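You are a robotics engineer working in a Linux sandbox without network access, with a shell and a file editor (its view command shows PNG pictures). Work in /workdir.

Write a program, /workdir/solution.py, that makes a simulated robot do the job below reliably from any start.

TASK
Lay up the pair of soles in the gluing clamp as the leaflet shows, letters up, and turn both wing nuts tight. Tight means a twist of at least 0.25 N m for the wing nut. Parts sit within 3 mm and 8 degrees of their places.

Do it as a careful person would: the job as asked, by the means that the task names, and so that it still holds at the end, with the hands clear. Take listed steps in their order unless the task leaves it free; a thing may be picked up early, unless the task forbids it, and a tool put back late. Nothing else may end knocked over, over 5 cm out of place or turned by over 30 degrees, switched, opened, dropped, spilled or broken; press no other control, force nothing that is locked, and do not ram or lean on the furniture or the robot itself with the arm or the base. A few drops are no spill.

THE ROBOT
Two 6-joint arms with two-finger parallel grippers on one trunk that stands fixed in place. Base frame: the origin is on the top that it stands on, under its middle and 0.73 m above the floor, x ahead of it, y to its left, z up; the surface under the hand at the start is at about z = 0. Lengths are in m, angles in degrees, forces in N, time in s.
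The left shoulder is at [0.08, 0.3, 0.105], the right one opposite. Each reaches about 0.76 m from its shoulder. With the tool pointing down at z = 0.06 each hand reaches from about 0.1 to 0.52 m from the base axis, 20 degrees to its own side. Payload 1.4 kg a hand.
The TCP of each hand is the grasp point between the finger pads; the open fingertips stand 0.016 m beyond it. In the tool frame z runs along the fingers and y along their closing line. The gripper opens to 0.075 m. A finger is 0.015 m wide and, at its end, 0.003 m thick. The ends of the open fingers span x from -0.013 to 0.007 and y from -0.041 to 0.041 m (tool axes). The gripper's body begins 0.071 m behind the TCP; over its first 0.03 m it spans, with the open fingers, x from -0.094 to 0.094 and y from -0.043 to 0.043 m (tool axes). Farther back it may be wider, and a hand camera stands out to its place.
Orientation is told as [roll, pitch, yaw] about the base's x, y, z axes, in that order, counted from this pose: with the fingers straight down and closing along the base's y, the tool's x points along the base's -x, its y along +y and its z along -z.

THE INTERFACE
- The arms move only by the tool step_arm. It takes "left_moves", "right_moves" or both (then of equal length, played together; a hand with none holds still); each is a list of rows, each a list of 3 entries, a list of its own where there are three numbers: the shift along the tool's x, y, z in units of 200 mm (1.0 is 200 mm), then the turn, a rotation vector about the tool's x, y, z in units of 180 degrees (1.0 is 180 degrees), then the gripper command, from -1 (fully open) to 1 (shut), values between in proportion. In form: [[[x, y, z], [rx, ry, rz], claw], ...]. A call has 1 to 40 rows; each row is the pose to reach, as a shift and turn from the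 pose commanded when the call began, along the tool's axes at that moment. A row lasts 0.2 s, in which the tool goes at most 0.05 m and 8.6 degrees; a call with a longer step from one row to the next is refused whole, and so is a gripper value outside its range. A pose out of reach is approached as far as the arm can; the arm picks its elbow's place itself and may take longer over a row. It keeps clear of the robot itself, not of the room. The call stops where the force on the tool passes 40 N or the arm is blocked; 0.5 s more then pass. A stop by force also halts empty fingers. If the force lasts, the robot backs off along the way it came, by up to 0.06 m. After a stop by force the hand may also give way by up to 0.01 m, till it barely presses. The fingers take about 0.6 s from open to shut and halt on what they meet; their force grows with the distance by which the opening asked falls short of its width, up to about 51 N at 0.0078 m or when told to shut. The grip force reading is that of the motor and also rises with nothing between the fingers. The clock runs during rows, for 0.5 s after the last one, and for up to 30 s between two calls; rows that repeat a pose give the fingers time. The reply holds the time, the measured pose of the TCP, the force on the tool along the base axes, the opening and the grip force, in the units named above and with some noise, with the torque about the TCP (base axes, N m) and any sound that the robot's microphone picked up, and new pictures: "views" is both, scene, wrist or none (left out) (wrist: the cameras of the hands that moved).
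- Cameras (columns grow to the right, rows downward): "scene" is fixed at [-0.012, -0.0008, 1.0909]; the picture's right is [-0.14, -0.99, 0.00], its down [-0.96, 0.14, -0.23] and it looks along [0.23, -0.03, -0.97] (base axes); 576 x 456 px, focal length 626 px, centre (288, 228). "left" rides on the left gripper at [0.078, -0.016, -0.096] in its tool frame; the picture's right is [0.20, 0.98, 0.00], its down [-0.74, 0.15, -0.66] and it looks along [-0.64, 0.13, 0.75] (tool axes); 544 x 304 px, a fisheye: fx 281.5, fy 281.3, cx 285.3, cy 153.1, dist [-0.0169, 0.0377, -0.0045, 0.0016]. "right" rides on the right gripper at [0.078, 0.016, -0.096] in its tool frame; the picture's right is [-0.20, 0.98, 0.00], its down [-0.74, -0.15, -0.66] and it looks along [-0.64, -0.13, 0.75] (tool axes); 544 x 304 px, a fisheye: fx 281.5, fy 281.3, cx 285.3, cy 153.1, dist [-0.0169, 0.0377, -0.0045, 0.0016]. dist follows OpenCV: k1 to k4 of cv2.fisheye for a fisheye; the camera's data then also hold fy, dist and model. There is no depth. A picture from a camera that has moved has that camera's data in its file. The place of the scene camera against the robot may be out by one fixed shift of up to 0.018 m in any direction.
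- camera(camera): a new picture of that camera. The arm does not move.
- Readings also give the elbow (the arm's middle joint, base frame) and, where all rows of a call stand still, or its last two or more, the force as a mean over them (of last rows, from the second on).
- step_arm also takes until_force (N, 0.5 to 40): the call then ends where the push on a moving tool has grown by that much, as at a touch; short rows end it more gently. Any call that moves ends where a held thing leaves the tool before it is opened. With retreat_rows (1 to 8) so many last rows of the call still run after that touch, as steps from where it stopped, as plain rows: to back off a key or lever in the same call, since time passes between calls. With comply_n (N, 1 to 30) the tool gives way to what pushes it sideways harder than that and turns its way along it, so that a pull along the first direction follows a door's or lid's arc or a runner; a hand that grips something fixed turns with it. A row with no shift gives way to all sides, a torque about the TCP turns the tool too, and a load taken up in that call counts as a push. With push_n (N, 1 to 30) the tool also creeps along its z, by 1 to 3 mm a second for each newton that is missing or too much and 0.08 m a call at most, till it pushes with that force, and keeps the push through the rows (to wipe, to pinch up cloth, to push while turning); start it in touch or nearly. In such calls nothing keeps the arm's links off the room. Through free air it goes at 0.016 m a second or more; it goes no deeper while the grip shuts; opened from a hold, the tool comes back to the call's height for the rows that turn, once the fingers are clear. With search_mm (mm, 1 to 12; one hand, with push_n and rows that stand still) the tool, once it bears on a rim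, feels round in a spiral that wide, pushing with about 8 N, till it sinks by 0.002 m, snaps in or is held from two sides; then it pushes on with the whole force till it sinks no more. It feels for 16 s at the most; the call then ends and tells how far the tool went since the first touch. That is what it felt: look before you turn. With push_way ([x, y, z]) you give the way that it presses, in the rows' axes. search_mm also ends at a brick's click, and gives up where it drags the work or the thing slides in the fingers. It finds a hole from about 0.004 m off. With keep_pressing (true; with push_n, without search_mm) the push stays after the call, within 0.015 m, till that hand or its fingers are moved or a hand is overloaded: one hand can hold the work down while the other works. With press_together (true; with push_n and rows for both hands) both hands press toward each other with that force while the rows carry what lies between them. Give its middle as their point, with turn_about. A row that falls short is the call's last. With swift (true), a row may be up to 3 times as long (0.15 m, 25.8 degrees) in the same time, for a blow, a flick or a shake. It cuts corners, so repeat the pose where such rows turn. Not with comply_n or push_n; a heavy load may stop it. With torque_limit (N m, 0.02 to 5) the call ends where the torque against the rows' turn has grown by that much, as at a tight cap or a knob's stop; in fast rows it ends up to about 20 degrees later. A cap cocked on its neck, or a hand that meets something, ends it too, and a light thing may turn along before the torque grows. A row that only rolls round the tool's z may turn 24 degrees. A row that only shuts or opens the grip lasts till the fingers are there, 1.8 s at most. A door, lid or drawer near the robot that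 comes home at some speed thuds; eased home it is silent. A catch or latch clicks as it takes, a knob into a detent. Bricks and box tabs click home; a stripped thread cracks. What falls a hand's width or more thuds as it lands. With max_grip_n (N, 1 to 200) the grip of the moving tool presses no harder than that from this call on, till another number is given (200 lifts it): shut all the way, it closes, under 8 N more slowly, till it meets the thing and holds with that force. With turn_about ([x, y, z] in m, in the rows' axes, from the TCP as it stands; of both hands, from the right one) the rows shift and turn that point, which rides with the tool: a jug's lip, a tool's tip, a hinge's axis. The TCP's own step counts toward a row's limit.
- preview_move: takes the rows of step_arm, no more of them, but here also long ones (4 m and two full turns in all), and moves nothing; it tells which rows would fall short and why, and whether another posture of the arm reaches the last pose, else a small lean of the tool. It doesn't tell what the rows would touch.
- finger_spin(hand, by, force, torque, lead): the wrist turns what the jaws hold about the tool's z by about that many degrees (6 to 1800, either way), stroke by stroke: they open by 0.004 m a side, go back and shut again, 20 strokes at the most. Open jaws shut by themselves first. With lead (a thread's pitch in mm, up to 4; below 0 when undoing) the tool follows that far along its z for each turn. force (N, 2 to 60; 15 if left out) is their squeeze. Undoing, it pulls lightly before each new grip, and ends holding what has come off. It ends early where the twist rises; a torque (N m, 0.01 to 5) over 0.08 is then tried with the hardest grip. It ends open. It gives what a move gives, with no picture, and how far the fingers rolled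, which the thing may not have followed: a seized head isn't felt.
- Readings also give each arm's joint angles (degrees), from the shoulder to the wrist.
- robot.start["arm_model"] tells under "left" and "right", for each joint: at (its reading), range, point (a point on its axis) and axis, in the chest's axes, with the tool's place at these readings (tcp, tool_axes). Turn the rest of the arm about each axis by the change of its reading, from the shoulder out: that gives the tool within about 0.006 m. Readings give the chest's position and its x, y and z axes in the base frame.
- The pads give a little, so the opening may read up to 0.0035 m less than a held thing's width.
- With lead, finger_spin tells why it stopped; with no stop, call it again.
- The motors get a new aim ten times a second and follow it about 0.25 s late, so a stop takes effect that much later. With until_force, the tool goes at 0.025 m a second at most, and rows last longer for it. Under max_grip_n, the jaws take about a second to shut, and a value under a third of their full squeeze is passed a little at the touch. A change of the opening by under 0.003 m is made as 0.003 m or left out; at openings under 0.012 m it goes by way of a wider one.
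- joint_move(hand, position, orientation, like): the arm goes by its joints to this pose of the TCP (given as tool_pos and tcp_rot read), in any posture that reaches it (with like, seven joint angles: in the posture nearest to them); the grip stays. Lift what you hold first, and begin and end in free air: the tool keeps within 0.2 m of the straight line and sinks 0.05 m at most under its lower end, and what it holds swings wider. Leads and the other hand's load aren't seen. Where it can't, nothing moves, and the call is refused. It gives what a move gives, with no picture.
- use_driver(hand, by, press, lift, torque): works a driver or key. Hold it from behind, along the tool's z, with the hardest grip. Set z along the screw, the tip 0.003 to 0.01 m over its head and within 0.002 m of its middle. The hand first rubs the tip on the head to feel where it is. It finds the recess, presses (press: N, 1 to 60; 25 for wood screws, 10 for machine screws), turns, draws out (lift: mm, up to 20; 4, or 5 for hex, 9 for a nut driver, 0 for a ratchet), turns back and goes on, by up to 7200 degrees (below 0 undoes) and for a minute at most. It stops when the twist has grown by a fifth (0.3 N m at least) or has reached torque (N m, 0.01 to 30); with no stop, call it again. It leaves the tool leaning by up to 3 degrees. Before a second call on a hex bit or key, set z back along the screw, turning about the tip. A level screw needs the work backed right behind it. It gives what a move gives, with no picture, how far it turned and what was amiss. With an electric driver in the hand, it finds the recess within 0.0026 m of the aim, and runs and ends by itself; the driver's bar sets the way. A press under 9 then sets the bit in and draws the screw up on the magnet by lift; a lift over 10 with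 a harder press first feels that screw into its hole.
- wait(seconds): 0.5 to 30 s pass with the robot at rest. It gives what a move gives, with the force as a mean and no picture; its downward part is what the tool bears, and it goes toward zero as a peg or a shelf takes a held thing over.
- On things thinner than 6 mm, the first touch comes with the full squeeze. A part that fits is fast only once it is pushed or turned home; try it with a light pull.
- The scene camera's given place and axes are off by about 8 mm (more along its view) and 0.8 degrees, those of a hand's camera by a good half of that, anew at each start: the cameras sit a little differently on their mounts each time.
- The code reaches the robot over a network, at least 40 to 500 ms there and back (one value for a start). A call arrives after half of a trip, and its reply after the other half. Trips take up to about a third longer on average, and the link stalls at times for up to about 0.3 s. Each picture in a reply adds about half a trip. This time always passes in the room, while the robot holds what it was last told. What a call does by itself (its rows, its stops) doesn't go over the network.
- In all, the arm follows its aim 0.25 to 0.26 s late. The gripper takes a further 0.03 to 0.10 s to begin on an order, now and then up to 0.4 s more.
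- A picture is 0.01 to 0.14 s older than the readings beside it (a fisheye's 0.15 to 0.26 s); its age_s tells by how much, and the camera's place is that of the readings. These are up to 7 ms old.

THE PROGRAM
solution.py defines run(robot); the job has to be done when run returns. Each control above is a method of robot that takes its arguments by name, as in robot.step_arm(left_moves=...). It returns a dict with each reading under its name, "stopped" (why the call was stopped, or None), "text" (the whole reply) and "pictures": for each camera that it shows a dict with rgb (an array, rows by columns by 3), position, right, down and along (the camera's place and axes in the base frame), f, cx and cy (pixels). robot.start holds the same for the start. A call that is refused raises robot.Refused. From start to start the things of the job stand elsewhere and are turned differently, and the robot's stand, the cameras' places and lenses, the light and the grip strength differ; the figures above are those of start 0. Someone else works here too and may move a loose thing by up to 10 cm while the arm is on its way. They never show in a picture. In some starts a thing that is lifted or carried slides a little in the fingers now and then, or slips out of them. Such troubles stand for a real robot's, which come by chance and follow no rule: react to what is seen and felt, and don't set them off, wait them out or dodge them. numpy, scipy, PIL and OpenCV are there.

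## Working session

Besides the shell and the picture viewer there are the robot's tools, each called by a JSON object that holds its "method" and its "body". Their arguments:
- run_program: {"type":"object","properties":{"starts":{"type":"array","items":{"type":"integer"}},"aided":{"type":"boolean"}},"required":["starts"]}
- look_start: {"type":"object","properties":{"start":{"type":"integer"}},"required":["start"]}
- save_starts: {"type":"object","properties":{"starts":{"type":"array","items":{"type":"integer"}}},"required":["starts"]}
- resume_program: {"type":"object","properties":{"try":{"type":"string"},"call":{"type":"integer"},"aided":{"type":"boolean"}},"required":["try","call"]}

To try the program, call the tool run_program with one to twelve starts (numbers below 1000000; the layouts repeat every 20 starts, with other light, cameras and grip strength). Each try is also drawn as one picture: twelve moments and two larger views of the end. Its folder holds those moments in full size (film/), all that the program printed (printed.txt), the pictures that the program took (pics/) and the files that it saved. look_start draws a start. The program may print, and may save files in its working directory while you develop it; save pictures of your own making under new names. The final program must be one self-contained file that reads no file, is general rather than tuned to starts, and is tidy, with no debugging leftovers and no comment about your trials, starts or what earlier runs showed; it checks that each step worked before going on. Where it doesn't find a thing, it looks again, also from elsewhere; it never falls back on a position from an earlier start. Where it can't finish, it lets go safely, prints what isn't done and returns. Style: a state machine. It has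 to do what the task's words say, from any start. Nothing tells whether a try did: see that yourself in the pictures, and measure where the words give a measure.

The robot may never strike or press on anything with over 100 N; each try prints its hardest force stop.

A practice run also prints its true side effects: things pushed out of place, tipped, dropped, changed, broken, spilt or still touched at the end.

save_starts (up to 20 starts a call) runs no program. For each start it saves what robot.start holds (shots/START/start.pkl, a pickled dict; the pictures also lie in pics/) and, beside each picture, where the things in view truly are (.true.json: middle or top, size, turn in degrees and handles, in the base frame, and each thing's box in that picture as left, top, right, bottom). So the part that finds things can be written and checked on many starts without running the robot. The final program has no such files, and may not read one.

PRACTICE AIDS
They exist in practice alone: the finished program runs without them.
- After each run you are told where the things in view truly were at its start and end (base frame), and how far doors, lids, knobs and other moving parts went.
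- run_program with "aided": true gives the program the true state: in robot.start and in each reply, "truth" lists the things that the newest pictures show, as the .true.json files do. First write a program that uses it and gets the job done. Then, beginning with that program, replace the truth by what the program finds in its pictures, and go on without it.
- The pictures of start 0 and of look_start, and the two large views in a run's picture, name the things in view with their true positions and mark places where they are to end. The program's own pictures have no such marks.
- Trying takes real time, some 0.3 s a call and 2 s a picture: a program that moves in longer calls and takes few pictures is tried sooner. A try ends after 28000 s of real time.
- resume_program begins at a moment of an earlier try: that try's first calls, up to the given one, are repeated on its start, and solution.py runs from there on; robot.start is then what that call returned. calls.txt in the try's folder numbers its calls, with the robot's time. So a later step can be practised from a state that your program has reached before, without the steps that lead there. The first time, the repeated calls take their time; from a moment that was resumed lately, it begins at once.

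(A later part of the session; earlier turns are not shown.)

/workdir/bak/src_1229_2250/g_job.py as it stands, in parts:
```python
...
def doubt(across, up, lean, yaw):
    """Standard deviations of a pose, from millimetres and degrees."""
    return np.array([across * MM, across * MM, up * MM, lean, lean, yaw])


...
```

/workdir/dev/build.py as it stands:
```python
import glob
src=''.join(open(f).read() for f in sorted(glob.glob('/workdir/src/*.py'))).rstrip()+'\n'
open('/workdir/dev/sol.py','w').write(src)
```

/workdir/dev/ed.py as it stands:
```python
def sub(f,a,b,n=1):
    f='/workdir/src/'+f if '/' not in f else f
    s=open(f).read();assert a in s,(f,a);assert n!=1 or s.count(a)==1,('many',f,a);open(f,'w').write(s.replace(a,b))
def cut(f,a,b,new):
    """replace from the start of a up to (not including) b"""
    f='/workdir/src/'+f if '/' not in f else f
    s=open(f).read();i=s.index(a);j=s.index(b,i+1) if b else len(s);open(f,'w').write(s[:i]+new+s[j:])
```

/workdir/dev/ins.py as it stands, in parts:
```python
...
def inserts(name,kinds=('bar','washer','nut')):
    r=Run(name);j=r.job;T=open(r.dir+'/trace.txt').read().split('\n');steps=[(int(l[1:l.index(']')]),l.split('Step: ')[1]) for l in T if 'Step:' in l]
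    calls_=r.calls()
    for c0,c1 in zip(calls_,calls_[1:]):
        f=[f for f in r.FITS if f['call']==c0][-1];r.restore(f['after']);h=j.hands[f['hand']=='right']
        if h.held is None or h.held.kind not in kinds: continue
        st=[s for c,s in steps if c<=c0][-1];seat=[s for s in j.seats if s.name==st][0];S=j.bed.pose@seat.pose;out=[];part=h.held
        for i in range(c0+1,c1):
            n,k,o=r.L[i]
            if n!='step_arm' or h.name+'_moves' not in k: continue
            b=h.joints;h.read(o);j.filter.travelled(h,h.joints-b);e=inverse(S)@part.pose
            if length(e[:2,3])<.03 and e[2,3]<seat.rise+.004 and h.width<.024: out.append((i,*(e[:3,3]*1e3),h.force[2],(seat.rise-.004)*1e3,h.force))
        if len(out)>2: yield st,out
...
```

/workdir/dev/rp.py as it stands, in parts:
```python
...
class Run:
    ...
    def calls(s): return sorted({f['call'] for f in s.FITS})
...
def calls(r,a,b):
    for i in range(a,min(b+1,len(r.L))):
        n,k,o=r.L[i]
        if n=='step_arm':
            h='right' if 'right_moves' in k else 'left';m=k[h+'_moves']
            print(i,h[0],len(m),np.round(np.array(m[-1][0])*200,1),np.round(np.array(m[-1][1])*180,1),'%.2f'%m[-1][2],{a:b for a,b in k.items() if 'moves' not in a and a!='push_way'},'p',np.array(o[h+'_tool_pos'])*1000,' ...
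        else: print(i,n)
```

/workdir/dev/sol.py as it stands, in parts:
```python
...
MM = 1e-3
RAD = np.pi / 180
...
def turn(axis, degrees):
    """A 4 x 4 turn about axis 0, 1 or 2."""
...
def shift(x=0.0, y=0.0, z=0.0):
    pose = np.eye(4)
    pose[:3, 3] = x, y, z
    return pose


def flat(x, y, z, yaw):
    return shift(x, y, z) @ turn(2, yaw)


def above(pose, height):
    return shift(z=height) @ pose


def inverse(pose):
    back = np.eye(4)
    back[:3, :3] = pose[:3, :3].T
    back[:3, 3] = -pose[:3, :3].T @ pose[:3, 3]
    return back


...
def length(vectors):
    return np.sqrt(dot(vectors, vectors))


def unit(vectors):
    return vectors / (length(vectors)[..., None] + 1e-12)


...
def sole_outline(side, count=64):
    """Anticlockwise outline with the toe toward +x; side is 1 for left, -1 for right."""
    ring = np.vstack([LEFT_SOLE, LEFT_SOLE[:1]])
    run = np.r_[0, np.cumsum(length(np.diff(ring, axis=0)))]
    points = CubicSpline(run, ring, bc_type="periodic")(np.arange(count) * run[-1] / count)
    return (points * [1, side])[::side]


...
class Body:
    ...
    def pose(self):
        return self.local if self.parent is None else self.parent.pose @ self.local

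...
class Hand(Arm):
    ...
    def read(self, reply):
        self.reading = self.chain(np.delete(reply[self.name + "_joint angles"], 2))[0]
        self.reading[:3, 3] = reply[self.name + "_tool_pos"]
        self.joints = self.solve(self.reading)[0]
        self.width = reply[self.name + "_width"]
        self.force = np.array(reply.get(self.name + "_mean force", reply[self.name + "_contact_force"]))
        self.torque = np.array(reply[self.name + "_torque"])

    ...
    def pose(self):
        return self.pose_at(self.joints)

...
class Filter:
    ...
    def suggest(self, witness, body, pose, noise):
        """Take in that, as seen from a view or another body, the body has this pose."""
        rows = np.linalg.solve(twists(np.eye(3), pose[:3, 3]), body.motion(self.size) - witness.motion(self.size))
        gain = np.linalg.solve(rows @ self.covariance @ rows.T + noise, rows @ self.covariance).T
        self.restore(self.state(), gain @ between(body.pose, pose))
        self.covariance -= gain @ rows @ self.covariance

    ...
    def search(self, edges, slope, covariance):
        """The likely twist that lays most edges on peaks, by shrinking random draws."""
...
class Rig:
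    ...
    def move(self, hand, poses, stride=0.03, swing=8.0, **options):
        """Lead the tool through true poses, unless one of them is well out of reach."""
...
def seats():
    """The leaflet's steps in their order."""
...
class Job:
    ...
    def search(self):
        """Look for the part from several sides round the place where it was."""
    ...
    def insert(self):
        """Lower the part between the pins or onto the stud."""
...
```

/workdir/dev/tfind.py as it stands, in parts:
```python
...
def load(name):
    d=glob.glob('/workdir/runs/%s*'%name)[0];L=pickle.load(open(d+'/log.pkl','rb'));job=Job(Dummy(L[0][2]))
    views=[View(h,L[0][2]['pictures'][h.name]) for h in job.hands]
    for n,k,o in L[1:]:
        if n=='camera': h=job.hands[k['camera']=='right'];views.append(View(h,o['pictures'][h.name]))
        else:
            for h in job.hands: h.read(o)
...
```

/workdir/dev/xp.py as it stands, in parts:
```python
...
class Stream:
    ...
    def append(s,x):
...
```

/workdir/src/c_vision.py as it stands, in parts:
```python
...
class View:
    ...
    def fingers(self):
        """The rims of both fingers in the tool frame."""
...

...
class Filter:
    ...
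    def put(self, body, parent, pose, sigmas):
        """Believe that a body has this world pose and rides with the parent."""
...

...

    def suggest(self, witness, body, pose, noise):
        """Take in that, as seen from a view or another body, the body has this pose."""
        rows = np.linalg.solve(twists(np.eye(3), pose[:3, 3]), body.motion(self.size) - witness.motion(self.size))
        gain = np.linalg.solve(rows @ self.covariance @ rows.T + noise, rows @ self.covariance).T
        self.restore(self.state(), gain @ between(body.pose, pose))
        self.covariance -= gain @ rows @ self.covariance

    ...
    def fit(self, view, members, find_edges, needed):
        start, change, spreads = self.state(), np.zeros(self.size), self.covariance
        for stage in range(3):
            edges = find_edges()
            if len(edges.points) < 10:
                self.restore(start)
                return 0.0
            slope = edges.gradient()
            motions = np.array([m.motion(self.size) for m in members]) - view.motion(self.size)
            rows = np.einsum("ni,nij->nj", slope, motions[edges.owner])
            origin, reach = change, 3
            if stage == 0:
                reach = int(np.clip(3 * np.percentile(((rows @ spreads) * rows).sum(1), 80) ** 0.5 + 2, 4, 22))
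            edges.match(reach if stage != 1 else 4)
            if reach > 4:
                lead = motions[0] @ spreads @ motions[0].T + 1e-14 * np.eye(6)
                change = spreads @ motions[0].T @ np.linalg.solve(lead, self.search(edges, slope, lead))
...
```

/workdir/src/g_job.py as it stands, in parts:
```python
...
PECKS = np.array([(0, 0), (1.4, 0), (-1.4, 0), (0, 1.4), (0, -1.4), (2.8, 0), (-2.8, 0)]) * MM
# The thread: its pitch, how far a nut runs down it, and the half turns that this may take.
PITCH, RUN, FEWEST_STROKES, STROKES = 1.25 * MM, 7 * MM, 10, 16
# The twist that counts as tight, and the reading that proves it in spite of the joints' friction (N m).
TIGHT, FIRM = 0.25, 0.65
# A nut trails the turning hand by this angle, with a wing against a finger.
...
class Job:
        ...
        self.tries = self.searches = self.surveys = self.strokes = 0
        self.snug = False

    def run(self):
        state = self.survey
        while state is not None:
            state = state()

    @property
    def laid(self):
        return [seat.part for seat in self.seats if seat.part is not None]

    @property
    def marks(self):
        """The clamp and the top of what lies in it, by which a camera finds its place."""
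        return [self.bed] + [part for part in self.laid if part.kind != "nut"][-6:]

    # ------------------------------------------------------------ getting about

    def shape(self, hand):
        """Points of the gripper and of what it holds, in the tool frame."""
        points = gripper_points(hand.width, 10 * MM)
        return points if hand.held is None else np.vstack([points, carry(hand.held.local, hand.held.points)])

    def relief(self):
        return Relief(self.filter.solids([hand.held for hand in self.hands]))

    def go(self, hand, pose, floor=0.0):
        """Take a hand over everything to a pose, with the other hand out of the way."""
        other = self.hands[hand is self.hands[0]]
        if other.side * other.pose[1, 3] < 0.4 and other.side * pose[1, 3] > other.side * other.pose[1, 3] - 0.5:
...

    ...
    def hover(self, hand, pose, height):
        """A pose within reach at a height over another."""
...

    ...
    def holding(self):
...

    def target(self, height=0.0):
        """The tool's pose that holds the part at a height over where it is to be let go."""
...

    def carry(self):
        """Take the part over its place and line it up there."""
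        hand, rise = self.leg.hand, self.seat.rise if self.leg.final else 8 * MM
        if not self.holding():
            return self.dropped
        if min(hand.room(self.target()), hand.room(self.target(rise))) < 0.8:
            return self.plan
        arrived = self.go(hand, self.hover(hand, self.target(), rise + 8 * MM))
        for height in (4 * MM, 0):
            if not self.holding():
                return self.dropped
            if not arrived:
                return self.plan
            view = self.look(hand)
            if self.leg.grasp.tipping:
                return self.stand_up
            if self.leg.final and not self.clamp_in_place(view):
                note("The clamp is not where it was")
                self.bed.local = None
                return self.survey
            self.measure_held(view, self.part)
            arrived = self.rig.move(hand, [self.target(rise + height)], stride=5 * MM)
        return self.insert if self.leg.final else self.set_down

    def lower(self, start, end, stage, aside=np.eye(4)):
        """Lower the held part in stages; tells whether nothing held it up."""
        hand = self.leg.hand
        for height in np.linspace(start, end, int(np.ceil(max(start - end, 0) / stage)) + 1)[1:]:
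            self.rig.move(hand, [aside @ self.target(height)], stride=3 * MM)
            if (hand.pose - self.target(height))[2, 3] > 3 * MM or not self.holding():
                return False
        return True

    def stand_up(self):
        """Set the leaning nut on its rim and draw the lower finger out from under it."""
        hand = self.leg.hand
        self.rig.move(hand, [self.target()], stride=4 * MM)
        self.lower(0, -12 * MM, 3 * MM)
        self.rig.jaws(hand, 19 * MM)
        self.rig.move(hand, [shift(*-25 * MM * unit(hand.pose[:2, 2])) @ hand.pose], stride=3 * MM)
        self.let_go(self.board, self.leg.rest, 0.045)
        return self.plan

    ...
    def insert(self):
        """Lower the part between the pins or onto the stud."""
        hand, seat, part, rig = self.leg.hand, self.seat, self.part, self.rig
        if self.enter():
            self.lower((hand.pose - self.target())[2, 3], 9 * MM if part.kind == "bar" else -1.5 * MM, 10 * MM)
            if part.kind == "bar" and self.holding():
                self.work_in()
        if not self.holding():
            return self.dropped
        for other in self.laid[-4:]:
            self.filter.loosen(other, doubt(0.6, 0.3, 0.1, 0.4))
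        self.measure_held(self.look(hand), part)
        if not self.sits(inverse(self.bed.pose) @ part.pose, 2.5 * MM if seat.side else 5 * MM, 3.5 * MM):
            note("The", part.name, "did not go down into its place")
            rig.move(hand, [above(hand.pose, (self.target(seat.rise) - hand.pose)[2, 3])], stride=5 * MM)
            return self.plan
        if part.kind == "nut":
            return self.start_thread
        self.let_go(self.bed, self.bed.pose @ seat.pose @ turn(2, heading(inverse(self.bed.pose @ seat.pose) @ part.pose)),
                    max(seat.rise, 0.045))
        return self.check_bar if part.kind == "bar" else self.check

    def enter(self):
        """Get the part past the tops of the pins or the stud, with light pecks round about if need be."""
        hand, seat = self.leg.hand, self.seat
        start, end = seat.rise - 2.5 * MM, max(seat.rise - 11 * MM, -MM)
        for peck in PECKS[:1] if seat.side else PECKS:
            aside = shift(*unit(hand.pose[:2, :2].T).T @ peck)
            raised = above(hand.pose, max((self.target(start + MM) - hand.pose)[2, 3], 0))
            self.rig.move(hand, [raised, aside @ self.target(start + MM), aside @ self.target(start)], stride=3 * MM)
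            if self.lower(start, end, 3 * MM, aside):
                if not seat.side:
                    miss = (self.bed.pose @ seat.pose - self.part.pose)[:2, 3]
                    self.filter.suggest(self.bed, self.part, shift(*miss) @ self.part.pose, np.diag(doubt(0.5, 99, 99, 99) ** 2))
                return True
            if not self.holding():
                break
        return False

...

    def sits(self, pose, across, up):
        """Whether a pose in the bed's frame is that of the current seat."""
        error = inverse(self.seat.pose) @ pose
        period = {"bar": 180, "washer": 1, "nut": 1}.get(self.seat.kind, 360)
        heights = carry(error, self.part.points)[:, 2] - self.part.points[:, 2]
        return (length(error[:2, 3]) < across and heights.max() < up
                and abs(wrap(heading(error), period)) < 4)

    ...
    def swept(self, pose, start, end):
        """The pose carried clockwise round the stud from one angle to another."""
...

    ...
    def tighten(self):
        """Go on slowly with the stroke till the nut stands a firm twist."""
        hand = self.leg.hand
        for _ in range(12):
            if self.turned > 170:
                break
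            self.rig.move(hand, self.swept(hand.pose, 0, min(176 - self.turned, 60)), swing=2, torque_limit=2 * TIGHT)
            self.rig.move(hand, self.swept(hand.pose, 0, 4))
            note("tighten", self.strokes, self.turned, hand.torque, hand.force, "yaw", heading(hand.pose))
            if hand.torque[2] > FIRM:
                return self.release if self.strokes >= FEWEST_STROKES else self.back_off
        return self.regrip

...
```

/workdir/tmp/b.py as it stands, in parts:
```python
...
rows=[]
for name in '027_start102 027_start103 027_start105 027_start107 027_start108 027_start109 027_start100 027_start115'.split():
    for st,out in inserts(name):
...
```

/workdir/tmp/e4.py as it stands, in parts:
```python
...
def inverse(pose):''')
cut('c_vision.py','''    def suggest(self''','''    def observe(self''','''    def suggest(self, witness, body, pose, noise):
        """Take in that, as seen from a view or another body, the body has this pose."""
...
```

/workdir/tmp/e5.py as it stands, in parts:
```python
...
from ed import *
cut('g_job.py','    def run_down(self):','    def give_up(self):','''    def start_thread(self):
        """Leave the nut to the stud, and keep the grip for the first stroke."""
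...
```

```bash
cd /workdir; export OMP_NUM_THREADS=1 OPENBLAS_NUM_THREADS=1; awk -F'[][]' '$2>=180 && $2<=228' runs/027_start115/trace.txt | grep -v "fit bed" | cut -c1-150; python3 - <<'E'
import sys; sys.path.insert(0,'dev')
from rp import *
r=Run('027_start103');print([l for l in r.L[614][2]['text'].split('\n') if 'reach' in l or 'meet' in l]);calls(r,613,615)
# vertical force readings in short descents with soles and pads
for s in (102,103,105,107,108,109,100,115):
    r=Run('027_start%d'%s);out=[]
    T=open(r.dir+'/trace.txt').read().split('\n');end=[int(l[1:l.index(']')]) for l in T if 'Step: toe bar' in l][0]
    cur=[]
    for i in range(1,end):
        n,k,o=r.L[i]
        if n=='step_arm':
            h='right' if 'right_moves' in k else 'left';m=k[h+'_moves']
            if m[-1][2]==1 and 0.5<m[-1][0][2]*200<14 and len(m)<7 and o[h+'_width']>.03: cur.append('%.0f'%o[h+'_contact_force'][2])
            elif m[-1][2]<1 and cur: out.append(h[0]+' '+','.join(cur));cur=[]
    print(s,' | '.join(out))
E
```

```text
[180]  fit left footbed q0.98 n54 d2.2mm 0.1deg (297.1 158.4 18.0 | yaw -1.5 tilt 0.3)
[182]  fit left footbed q1.00 n57 d0.4mm 0.1deg (297.3 158.3 17.8 | yaw -1.5 tilt 0.3)
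[187]  fit left footbed q0.75 n48 d1.1mm 1.4deg (297.6 157.9 35.4 | yaw -2.7 tilt 1.0)
[187] grip width 47.3 inhand (-20.2 3.0 20.4 | yaw 5.0 tilt 9.1)
[189]  fit left footbed q0.82 n49 d1.7mm 1.6deg seat(-1.1 0.1 33.2 | yaw 1.4 tilt 0.5)
[191]  fit left footbed q0.89 n44 d0.8mm 0.4deg seat(-0.0 -1.2 28.9 | yaw 0.3 tilt 0.3)
[199]  fit left footbed q0.95 n37 d0.4mm 1.2deg seat(0.6 0.3 -1.7 | yaw 0.0 tilt 1.1)
[202]  fit left footbed q0.98 n41 d3.2mm 1.7deg seat(-2.5 -2.0 0.1 | yaw -1.7 tilt 0.1)
[202] ## The left footbed lies out of place
[202] check -> plan
[202] leg left final grasp (-20.8 3.4 18.8 | yaw 4.0 tilt 10.0) to (274.7 -106.0 36.0 | yaw -91.1 tilt 0.1)
[204]  fit left footbed q0.96 n49 d0.7mm 0.0deg seat(-3.0 -2.0 0.3 | yaw -1.7 tilt 0.1)
[206]  fit left footbed q0.87 n52 d0.4mm 0.1deg seat(-2.6 -2.1 0.2 | yaw -1.8 tilt 0.2)
[211]  fit left footbed q0.65 n49 d1.8mm 1.0deg seat(-0.3 -2.2 19.4 | yaw -2.4 tilt 0.8)
[211]  fit left footbed q0.96 n47 d4.2mm 1.6deg seat(1.0 -1.5 17.4 | yaw -1.9 tilt 1.6)
[211] grip width 47.3 inhand (-22.1 2.3 21.8 | yaw 4.1 tilt 8.8)
[213]  fit left footbed q0.96 n48 d0.4mm 0.1deg seat(0.3 0.9 34.1 | yaw 0.1 tilt 0.4)
[215]  fit left footbed q0.94 n47 d0.1mm 0.1deg seat(-0.9 0.3 28.4 | yaw 0.2 tilt 0.1)
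[223]  fit left footbed q0.83 n41 d0.1mm 0.3deg seat(-0.3 0.4 -0.8 | yaw 0.2 tilt 0.3)
[226]  fit left footbed q1.00 n34 d1.6mm 0.1deg seat(-1.6 0.1 0.1 | yaw 0.1 tilt 0.0)
[226] t=390 wall 418
[226] ## Step: right footbed
[226] leg right relay grasp (-24.0 -3.1 18.0 | yaw -4.8 tilt 0.0) to (296.7 62.5 17.3 | yaw 0.5 tilt 0.1)
["right hand out of reach, approached as far as the arm can: row 1 (row 1: the arm can't take that pose from this posture; short by 0.0 m and 4.0 degrees)"]
613 r 2 [0.  0.1 0. ] [-0.2 -0.1  4. ] 1.00 {} p [201.4 -65.1  93.6] F [4.4, 3.6, 1.4] T [-0.75, 0.62, 0.92] w 0.0156 51.5 
614 r 2 [0. 0. 0.] [0. 0. 0.] -0.60 {'max_grip_n': 200} p [201.4 -64.8  93.6] F [1.7, 2.0, -0.4] T [-0.01, -0.01, 0.02] w 0.0598 0.1 
615 r 5 [  0.9   1.3 -30. ] [-0.4 -0.  -1.7] -0.60 {} p [201.5 -65.1 123.3] F [-0.5, -0.1, -1.7] T [0.02, -0.03, 0.0] w 0.0598 0.1 
102 l 1,0,0,-1,1,-2,0,0,-1,0 | r 1,-0,0,-0,-0,-1,0,0,-0,1 | r 2,-1,1,1,1,-1,0,0,2 | l 1,-0,-1,1 | r 0,1,1,1,0,0,0,1,1 | l -2,2,-0,1,-2,1,0,0 | r 0,2,0,1,-1,1,1,1 | l 0,-2,-0,-1,0,-1,1 | r 0,-1,-1,-0 | r -1,-1,0,-0,0,-2,3
103 l -2,-0,-1,1,-1,-0,1,0,-0,0 | r 1,0,0,1,-1,-0,0,-0,-0,1 | r -0,0,-0,-0,0,1,0,0,2 | l 0,0,1,-1 | r -1,-0,1,1,1,0,1,-1,2 | l 0,0,-0,-0,1,-1,0,1 | r 0,0,1,2,-0,0,1,2 | l -1,-1,1,-0,-0,-1,5 | r 1,-1,-0,-0,1,-0,4
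105 l -1,-2,-0,0,0,-2,-3,1,1,2 | r 1,-1,-0,1,0,-1,0,1,0,2 | r -0,-0,1,0,1,0,2,-0,1 | l 0,1,-0,1 | r 2,0,0,-0,-0,1,0,1,2 | l 1,-1,-0,1,1,0,1,2 | r 1,1,0,1,2,0,1,2 | l 0,0,-1,-1,0,-1,5 | r -2,-0,-1,-2 | r -0,0,0,-0,1,0,6
107 l 0,-2,-1,-0,-0,-0,0,0,-0,1 | r 0,0,-0,0,-1,1,0,-0,-1,-0 | r 1,-2,1,1,-1,1,2,0,1 | l 0,0,-0,0 | r -0,1,0,1,1,1,0,1,-2 | l 2,1,-2,1,0,1,1,1 | r 0,1,2,1,1,1,-1,1 | l -2,1,0,1,0,1,4 | r 0,-0,0,1 | r 0,-1,-0,0,0,-1,3
108 l -4,-0,-1,1,0,1,-2,0,-1,1 | r -2,0,-0,-1,-1,1,-2,0,1,2 | r 0,0,-1,0,-2,1,1,1,0 | l -1,0,-0,2 | r 1,0,1,1,0,0,0,0,2 | l -2,0,0,0,1,-1,-0,1 | r -1,0,1,1,0,1,1,2 | l 0,-0,-1,1,-2,-1,5 | r -1,0,-1,-0,0,1,4
109 r -1,0,-1,-0,-0,-1,0,0,-0,2 | r 0,0,-0,-0,-0,-0,-1,1,1,-1 | r 0,0,2,0,1,1,1,2,2 | l -1,-0,-1,1 | l -1,1,0,1,1,1,1,0,4 | r 1,-1,2,1,-1,1,1,12 | r 0,1,2,0,0,1,1,2 | l 1,-3,-2,-0,-1,3 | r -1,-0,0,0 | r 0,-1,-1,-3,0,-1,3
100 l 1,-0,-2,-0,-0,1,-1,-0,1,2 | r -0,-1,-0,-1,-0,1,0,-1,-1,1 | r 1,1,0,1,-0,-0,1,2,0 | l -2,-2,1,0,1,1,1,0,1 | l 1,1,1,-0,0,2,2,1 | r 0,0,1,1,1,1,1,3 | l 0,-1,-0,-2,0,-1,2 | r -1,-1,-1,-0,0,-1,5
115 l -3,0,0,-1,-1,0,1,1,-1,-2 | r -1,-0,1 | l 0,1,-0,-3,-1,-2,-0,-1,1,2 | r 0,1,-0,0 | r 2,-2,1,1,2,0,1,1,8 | l 0,1,-0,-0,-1,1,2,-1,2 | l -0,0,1,2,-0,0,-0,2 | l 2,0,0,1,-1,0,0,1 | r -2,0,-1,2 | l -2,1,1,1,1,-2,1,1 | l 0,0,-0,-0 | l -2,-3,-0,0,-1,0,4 | r -0,-0,0,-1,-1,-1,6
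```

```bash
cd /workdir; ls runs/027_start109 runs/027_start109/film | head -40; ls runs/027_start109/pics | head -5;  du -sh runs/027_start109/*
```

```text
runs/027_start109:
calls.txt
film
film.png
fits.pkl
log.pkl
pics
printed.txt
solution.py
steps.pkl
trace.txt

runs/027_start109/film:
00_0s.png
01_39s.png
02_107s.png
03_139s.png
04_198s.png
05_284s.png
06_402s.png
07_562s.png
08_774s.png
09_915s.png
10_1074s.png
11_1219s.png
000_left.json
000_left.png
000_right.json
000_right.png
000_scene.json
16K	runs/027_start109/calls.txt
2.6M	runs/027_start109/film
1.3M	runs/027_start109/film.png
41M	runs/027_start109/fits.pkl
69M	runs/027_start109/log.pkl
33M	runs/027_start109/pics
4.0K	runs/027_start109/printed.txt
4.0K	runs/027_start109/solution.py
1.2M	runs/027_start109/steps.pkl
32K	runs/027_start109/trace.txt
```

```bash
cd /workdir; export OMP_NUM_THREADS=1 OPENBLAS_NUM_THREADS=1; cat > dev/acc.py <<'E'
import sys; sys.path.insert(0,'/workdir/dev')
from rp import *
import re
for name in sys.argv[1:]:
    d=glob.glob('/workdir/runs/%s*'%name)[0];T=open(d+'/trace.txt').read().split('\n');S=pickle.load(open(d+'/steps.pkl','rb'))
    out=[];cur=[]
    for l in T:
        if 'Step:' in l:
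            if cur and len(out)<8: out.append(' >'.join(cur[-2:]))
            cur=[]
        m=re.search(r'q(\S+) .*seat\((\S+) (\S+) (\S+) \| yaw (\S+)',l)
        if m and 'fit bed' not in l and float(m[1])>.45: cur.append('%4s,%4s'%(m[2],m[3]))
    snap=S[max(S)];ss=seats();end=[]
    for s,i in zip(ss[:8],snap['seats']):
        if i is not None: e=inverse(s.pose)@snap['bodies'][i+2][1];end.append('%4.1f,%4.1f'%tuple(e[:2,3]*1e3))
    print(name[-3:],' | '.join(out));print('   ',' | '.join('%20s'%e for e in end))
E
python3 dev/acc.py 027_start102 027_start103 027_start105 027_start107 027_start108 027_start109 027_start100 027_start115
python3 - <<'E'
import sys; sys.path.insert(0,'/workdir/dev')
from rp import *
ring=sole_outline(1,600)+[0,SOLE_Y]
ok=[]
for yaw in np.arange(-4,4.1,.5):
  for x in np.arange(-6,6.1,.25):
    for y in np.arange(-6,6.1,.25):
        R=turn(2,yaw)[:2,:2];p=(ring-[0,SOLE_Y])@R.T+[x*MM,y*MM+SOLE_Y]
        if length(p[:,None]-PINS).min()>3*MM and length(p[:,None]-[[STUD_X,0],[-STUD_X,0]]).min()>4*MM: ok.append((x,y,yaw))
ok=np.array(ok);print(ok.min(0),ok.max(0),length(ok[:,:2]).max(),(length(ok[:,:2])>3).mean())
for y in np.arange(4,-4.1,-1): print('%3d '%y+''.join('#' if ((abs(ok[:,0]-x)<.1)&(abs(ok[:,1]-y)<.1)).any() else '.' for x in np.arange(-6,6.1,.5)))
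E
```

```text
102  0.6, 0.5 >-0.3, 0.1 |  0.6,-0.6 >-0.7,-0.6 |  0.1,-0.3 >-0.5,-0.2 |  2.2, 0.3 > 1.3, 0.7 | -0.3, 0.0 >-0.5, 0.3 |  1.1, 0.2 > 0.3, 0.5 |  0.6,-0.6 > 0.7,-0.3 |  1.0, 1.3 > 1.0, 1.0
               -0.3,-0.1 |            -0.7,-0.4 |            -1.4, 0.5 |             0.6, 1.0 |             0.5, 0.5 |             0.1, 0.1 |             0.0,-0.0 |             0.3,-1.2
103  0.5, 0.3 >-0.7,-0.1 | -0.4,-0.2 >-1.0,-0.2 |  0.5,-0.2 >-0.4,-0.3 |  0.8, 0.1 > 0.1, 0.5 |  0.9,-0.2 > 0.3,-0.6 |  0.9, 0.5 > 0.9, 0.9 |  0.4, 0.9 >-1.1, 0.8 | -0.1, 0.2 > 0.8,-0.2
               -0.7,-0.2 |            -0.9,-0.3 |            -0.6, 0.1 |             0.5, 1.1 |             0.3,-0.6 |             0.9, 0.3 |             1.4, 0.6 |             1.0, 0.1
105  0.4, 0.0 >-1.3,-0.2 |  1.2,-0.1 > 0.6,-0.0 |  0.8, 0.8 >-0.2, 0.7 |  1.3,-0.7 > 0.0, 0.0 |  0.4, 0.1 >-0.1, 0.3 |  0.7,-0.7 >-0.2,-0.3 |  0.7,-0.8 > 1.5,-0.5 | -0.0, 0.9 > 0.7, 0.5
               -0.3,-0.3 |             2.1,-0.2 |            -0.2, 0.9 |            -0.2, 0.2 |             0.1, 0.6 |            -0.3, 0.3 |             0.5, 1.0 |             0.5, 0.6
107  0.9,-0.1 >-0.5,-0.2 |  0.6, 0.3 >-0.8, 0.6 |  0.2, 0.7 >-0.1, 0.6 |  1.6,-0.4 > 0.9, 0.5 |  1.1,-1.1 > 0.4,-1.5 |  1.2, 0.5 > 0.3, 0.5 |  0.1,-0.1 > 1.0,-0.2 | -0.4, 0.2 > 0.1,-0.2
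                0.1,-0.2 |            -0.2, 0.2 |            -0.1, 0.1 |             0.6, 0.7 |             0.4,-0.8 |             0.4, 0.1 |             1.5, 0.3 |             0.3,-0.6
108  0.2, 0.1 >-1.0,-0.1 |  0.2,-1.0 >-0.8,-0.8 |  0.0,-0.8 >-0.4,-0.8 |  0.9, 0.5 >-0.2, 0.5 |  1.0,-0.5 > 0.4,-0.8 |  0.1,-0.4 >-0.6,-0.1 |  0.1,-0.6 > 0.1,-0.5 |  0.1, 0.6 > 0.4, 0.3
                0.2,-0.2 |             0.1,-0.6 |            -0.7,-0.3 |            -0.4, 0.2 |             2.1,-0.4 |             0.1,-0.0 |             0.3, 0.2 |             1.1,-0.5
109 -2.0, 0.3 >-2.2, 0.3 | -1.5,-0.6 >-1.6,-0.6 | -0.6, 0.3 >-1.2,-0.2 |  2.1,-0.5 > 2.2, 0.9 | -0.4,-1.4 > 1.6,-1.6 |  0.9,-0.7 >-0.5,-0.4 |  0.9,-0.3 > 0.4,-0.5 | -1.0,-0.0 >-0.2,-0.2
               -1.3,-0.7 |             0.0,-0.7 |            -1.1,-0.3 |             1.9, 1.4 |             1.0,-1.0 |            -0.1,-0.3 |             0.8, 0.5 |            -0.0, 0.0
100 -0.0, 0.2 >-1.3, 0.1 |  0.8, 0.1 >-0.2, 0.4 |  0.9,-0.2 >-0.2, 0.4 |  0.4,-0.5 >-0.1,-0.4 | -0.2,-0.1 >-1.0,-0.2 |  1.0, 0.6 > 0.3, 0.9 |  0.3,-1.0 > 0.2,-1.0 |  0.5, 0.7 > 0.8, 0.5
               -0.8, 0.2 |            -0.5,-0.0 |            -1.2, 0.5 |            -0.5,-0.3 |            -1.1, 0.1 |             0.2, 0.9 |            -0.1, 0.6 |             0.2, 0.3
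115 -0.0, 0.2 >-1.4, 0.3 |  0.1, 1.0 >-1.6, 0.4 | -0.0,-1.2 > 0.1,-1.1 | -0.1, 0.7 >-1.2, 0.5 | -0.3, 0.4 >-1.6, 0.1 | -1.8, 0.5 >-1.9, 0.5 |  0.4,-0.3 > 1.3,-0.1 |  0.3, 0.7 >-0.2, 0.8
               -0.6, 0.5 |            -1.2, 0.7 |            -0.8,-0.9 |            -1.3, 0.6 |            -0.6, 1.1 |            -1.3, 0.3 |             0.5,-0.5 |             0.4,-1.2
[-6. -6. -4.] [6. 6. 4.] 8.48528137423857 0.964248159831756
  4 ########.......##########
  3 #######...........#######
  2 #####.................###
  1 ###............#.........
  0 #.........######.........
 -1 ###.......######.........
 -2 #####................####
 -3 #######............######
 -4 #########........########
```

```bash
cd /workdir; export OMP_NUM_THREADS=1 OPENBLAS_NUM_THREADS=1; python3 - <<'E'
import sys; sys.path.insert(0,'dev')
from rp import *
for s in (102,103,105,107,108,100,115):
    r=Run('027_start%d'%s)
    T=open(r.dir+'/trace.txt').read().split('\n');num=lambda l:int(l[1:l.index(']')])
    for k,l in enumerate(T):
        if 'carry -> stand_up' in l:
            a=num(l);b=num(T[k+1]);h='right' if 'right_moves' in r.L[a+1][1] else 'left'
            print(s,h,' '.join('z%.1f:%.0f/w%.0f'%(o[h+'_tool_pos'][2]*1e3,o[h+'_contact_force'][2],o[h+'_width']*1e3) for n,_,o in r.L[a+1:b-1]),[x[5:70] for x in T[k+2:k+8] if 'fit nut' in x][:1])
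    print(s,[l[:l.index(' grasp')].split()[-2:] for l in T if ' leg ' in l and num(l)>=[num(x) for x in T if 'toe nut' in x][0]])
E
```

```text
102 left z32.1:0/w10 z31.6:2/w10 z30.8:4/w10 z29.8:4/w10 z31.0:0/w19 z29.9:1/w19 ['  fit nut q0.87 n63 d2.2mm 0.3deg (365.1 14.5 9.6 | yaw -29.7 til']
102 [['right', 'final'], ['left', 'relay'], ['left', 'relay'], ['right', 'final']]
103 right z33.4:0/w10 z30.8:1/w10 z30.2:3/w10 z29.7:4/w10 z31.5:1/w19 z31.5:-0/w19 ['  fit nut q0.90 n63 d3.4mm 0.1deg (413.5 -223.8 9.4 | yaw 119.4 t']
103 left z35.7:2/w10 z34.1:1/w10 z33.3:3/w10 z32.4:4/w10 z32.8:3/w19 z36.8:2/w19 ['  fit nut q0.88 n59 d3.0mm 2.1deg (265.8 60.3 9.8 | yaw -32.7 til']
103 [['right', 'relay'], ['right', 'relay'], ['right', 'final'], ['left', 'relay'], ['left', 'relay'], ['right', 'final']]
105 right z33.6:0/w10 z31.7:1/w10 z30.3:3/w10 z29.8:3/w10 z30.1:1/w19 z28.7:-1/w19 ['  fit nut q0.85 n61 d4.7mm 0.8deg (384.7 -272.7 9.4 | yaw 150.2 t']
105 [['right', 'relay'], ['right', 'final'], ['right', 'relay'], ['right', 'relay'], ['right', 'final']]
107 left z34.0:0/w10 z31.6:-1/w10 z31.3:0/w10 z30.7:2/w10 z33.1:1/w19 z32.3:1/w19 ['  fit nut q0.88 n64 d0.8mm 1.3deg (380.2 14.4 9.7 | yaw -28.7 til']
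107 [['right', 'final'], ['left', 'relay'], ['left', 'relay'], ['right', 'final']]
108 right z31.6:2/w10 z28.4:2/w10 z28.0:2/w10 z27.7:4/w10 z29.1:1/w19 z28.9:-1/w19 ['  fit nut q0.92 n62 d3.4mm 0.5deg (413.0 -273.8 9.6 | yaw 119.3 t']
108 [['right', 'relay'], ['right', 'relay'], ['right', 'final'], ['left', 'relay'], ['right', 'relay'], ['right', 'final']]
100 right z36.7:1/w10 z33.6:2/w10 z29.8:-1/w10 z28.9:1/w10 z28.2:3/w10 z30.7:1/w18 z30.2:2/w18 ['  fit nut q0.88 n60 d5.1mm 0.7deg (364.5 -72.7 9.6 | yaw -179.3 t']
100 right z33.7:0/w10 z30.5:0/w10 z30.0:2/w10 z29.8:2/w10 z31.1:1/w19 z31.4:1/w19 ['  fit nut q0.95 n78 d1.5mm 7.7deg (338.7 -222.2 9.7 | yaw 172.2 t']
100 [['left', 'relay'], ['right', 'relay'], ['right', 'final'], ['right', 'relay'], ['right', 'relay'], ['right', 'final'], ['right', 'final']]
115 right z37.7:1/w10 z34.8:1/w10 z32.0:2/w10 z31.6:3/w10 z31.3:3/w10 z33.3:2/w18 z34.2:2/w18 ['  fit nut q0.80 n80 d2.7mm 3.1deg (421.6 -292.8 9.5 | yaw 27.5 ti']
115 left z27.6:-0/w10 z26.0:3/w10 z25.5:4/w10 z26.9:0/w19 z27.5:-1/w19 ['  fit nut q0.85 n74 d2.8mm 2.5deg (301.8 42.0 10.2 | yaw 58.1 til']
115 [['right', 'relay'], ['right', 'relay'], ['right', 'final'], ['left', 'relay'], ['left', 'relay'], ['right', 'final']]
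```

```bash
cd /workdir; cat > tmp/e6.py <<'E'
import sys; sys.path.insert(0,'/workdir/dev')
from ed import *
cut('g_job.py','PECKS = ','# The thread','''PECKS = np.array([(0, 0), (2, 0), (-2, 0), (0, 0), (0, 2), (0, -2), (4, 0), (-4, 0), (2, 2), (2, -2), (-2, 2), (-2, -2)]) * MM
# The upward force that tells of a touch (N).
TOUCH = 6
''')
cut('g_job.py','    def lower(self','    def stand_up','''    @property
    def height(self):
        """How high the held part is over the place where it is to be let go."""
        return (self.leg.hand.pose - self.target())[2, 3]

    def lower(self, start, end, stage, aside=np.eye(4)):
        """Lower the held part in stages; tells whether nothing held it up."""
        hand = self.leg.hand
        for height in np.linspace(start, end, int(np.ceil(max(start - end, 0) / stage)) + 1)[1:]:
            self.rig.move(hand, [aside @ self.target(height)], stride=3 * MM)
            if hand.force[2] > TOUCH or self.height > height + 3 * MM or not self.holding():
                return False
        return True

''')
sub('g_job.py','''        if self.enter():
            self.lower((hand.pose - self.target())[2, 3], 9 * MM if part.kind == "bar" else -1.5 * MM, 10 * MM)
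            if part.kind == "bar" and self.holding():
                self.work_in()
        if not self.holding():
''','''        entered = self.lower(seat.rise, seat.rise - 11 * MM, 3 * MM) if seat.side else self.find_stud()
        if entered and part.kind != "nut":
            entered = self.lower(self.height, 10 * MM if part.kind == "bar" else -1.5 * MM, 7 * MM)
        if entered and part.kind == "bar":
            self.work_in()
        if not self.holding():
''')
sub('g_job.py','''[above(hand.pose, (self.target(seat.rise) - hand.pose)[2, 3])]''','''[above(hand.pose, seat.rise + 4 * MM - self.height)]''')
cut('g_job.py','    def enter(self','    def sits','''    def find_stud(self):
        """Get the part's hole over the stud, with light pecks round about if it lands on the stud's top."""
        hand, top = self.leg.hand, self.seat.rise - 4 * MM
        for peck in PECKS:
            aside = shift(*unit(hand.pose[:2, :2].T).T @ peck)
            raised = above(hand.pose, max(top + 5 * MM - self.height, 0))
            self.rig.move(hand, [raised, aside @ self.target(top + 5 * MM), aside @ self.target(top + 3 * MM)], 3 * MM)
            self.lower(top + 3 * MM, top - 7 * MM, 2 * MM, aside)
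            if not self.holding():
                break
            if self.height < top - 3 * MM:
                centred = shift(*(self.stud - self.part.pose)[:2, 3]) @ self.part.pose
                self.filter.suggest(self.bed, self.part, centred, np.diag(doubt(0.5, 99, 99, 99) ** 2))
                return True
            top = max(top, self.height)
        return False

    def work_in(self):
        """Wag a bar down its stud, past the thread's end and into the grooves; this squares up the pads."""
        hand, phases = self.leg.hand, np.arange(1, 55) * 30 * RAD
        sizes = np.minimum(np.linspace(4, 0, len(phases)), 1)
        heights = np.maximum(10 * MM - 0.6 * MM * np.arange(len(phases)), -2 * MM)
        for sense in (1, -1, 1):
            wags = [flat(size * 1.5 * MM * np.cos(1.5 * phase), size * 2.5 * MM * np.sin(1.5 * phase), height,
                         size * 6 * np.sin(phase)) for phase, size, height in zip(sense * phases, sizes, heights)]
            self.rig.move(hand, [self.stud @ wag @ inverse(self.stud) @ self.target() for wag in wags])
            if self.height < 3.5 * MM or not self.holding():
                break
            self.rig.move(hand, [self.target(12 * MM)], stride=3 * MM)

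''')
sub('g_job.py','''        arrived = self.go(hand, self.hover(hand, self.target(), rise + 8 * MM))
        for height in (4 * MM, 0):''','''        arrived = self.go(hand, self.hover(hand, self.target(), rise + 8 * MM))
        for height in (4 * MM, MM):''')
sub('g_job.py','min(176 - self.turned, 60)','min(174 - self.turned, 60)')
sub('g_job.py','self.swept(hand.pose, 0, 4)','self.swept(hand.pose, 0, 5)')
sub('g_job.py','TIGHT, FIRM = 0.25, 0.65','TIGHT, FIRM = 0.25, 0.75')
E
python3 tmp/e6.py && python3 dev/build.py && sed -n '/def insert/,/def find_stud/p' src/g_job.py
```

```text
    def insert(self):
        """Lower the part between the pins or onto the stud."""
        hand, seat, part, rig = self.leg.hand, self.seat, self.part, self.rig
        entered = self.lower(seat.rise, seat.rise - 11 * MM, 3 * MM) if seat.side else self.find_stud()
        if entered and part.kind != "nut":
            entered = self.lower(self.height, 10 * MM if part.kind == "bar" else -1.5 * MM, 7 * MM)
        if entered and part.kind == "bar":
            self.work_in()
        if not self.holding():
            return self.dropped
        for other in self.laid[-4:]:
            self.filter.loosen(other, doubt(0.6, 0.3, 0.1, 0.4))
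        self.measure_held(self.look(hand), part)
        if not self.sits(inverse(self.bed.pose) @ part.pose, 2.5 * MM if seat.side else 5 * MM, 3.5 * MM):
            note("The", part.name, "did not go down into its place")
            rig.move(hand, [above(hand.pose, seat.rise + 4 * MM - self.height)], stride=5 * MM)
            return self.plan
        if part.kind == "nut":
            return self.start_thread
        self.let_go(self.bed, self.bed.pose @ seat.pose @ turn(2, heading(inverse(self.bed.pose @ seat.pose) @ part.pose)),
                    max(seat.rise, 0.045))
        return self.check_bar if part.kind == "bar" else self.check

    def find_stud(self):
```

```bash
cd /workdir; cat > tmp/e7.py <<'E'
import sys; sys.path.insert(0,'/workdir/dev')
from ed import *
sub('g_job.py',' or self.height > height + 3 * MM or not',' or not')
sub('g_job.py','self.lower(0, -12 * MM, 3 * MM)','self.lower(0, -10 * MM, 3 * MM)')
sub('g_job.py','''                centred = shift(*(self.stud - self.part.pose)[:2, 3]) @ self.part.pose
                self.filter.suggest(self.bed, self.part, centred, np.diag(doubt(0.5, 99, 99, 99) ** 2))
                return True
            top = max(top, self.height)
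''','''                # The stud's axis and top tell better than the camera how the part sits in the fingers.
                felt = shift(*(self.stud - self.part.pose)[:2, 3], self.seat.rise - 4 * MM - top)
                self.filter.put(self.part, hand, felt @ self.part.pose, doubt(0.6, 0.6, 0.6, 0.8))
                return True
            top = max(top, self.height)
''')
sub('c_vision.py','''    def suggest(self, witness, body, pose, noise):
        """Take in that, as seen from a view or another body, the body has this pose."""''','''    def suggest(self, view, body, pose, noise):
        """Take in that a view shows the body at this pose."""''')
sub('c_vision.py','witness.motion','view.motion')
E
python3 tmp/e7.py && python3 dev/build.py; cp -r src bak/src_1230_0420; rm -rf runs/00* runs/01*
```

```text
(no output)
```

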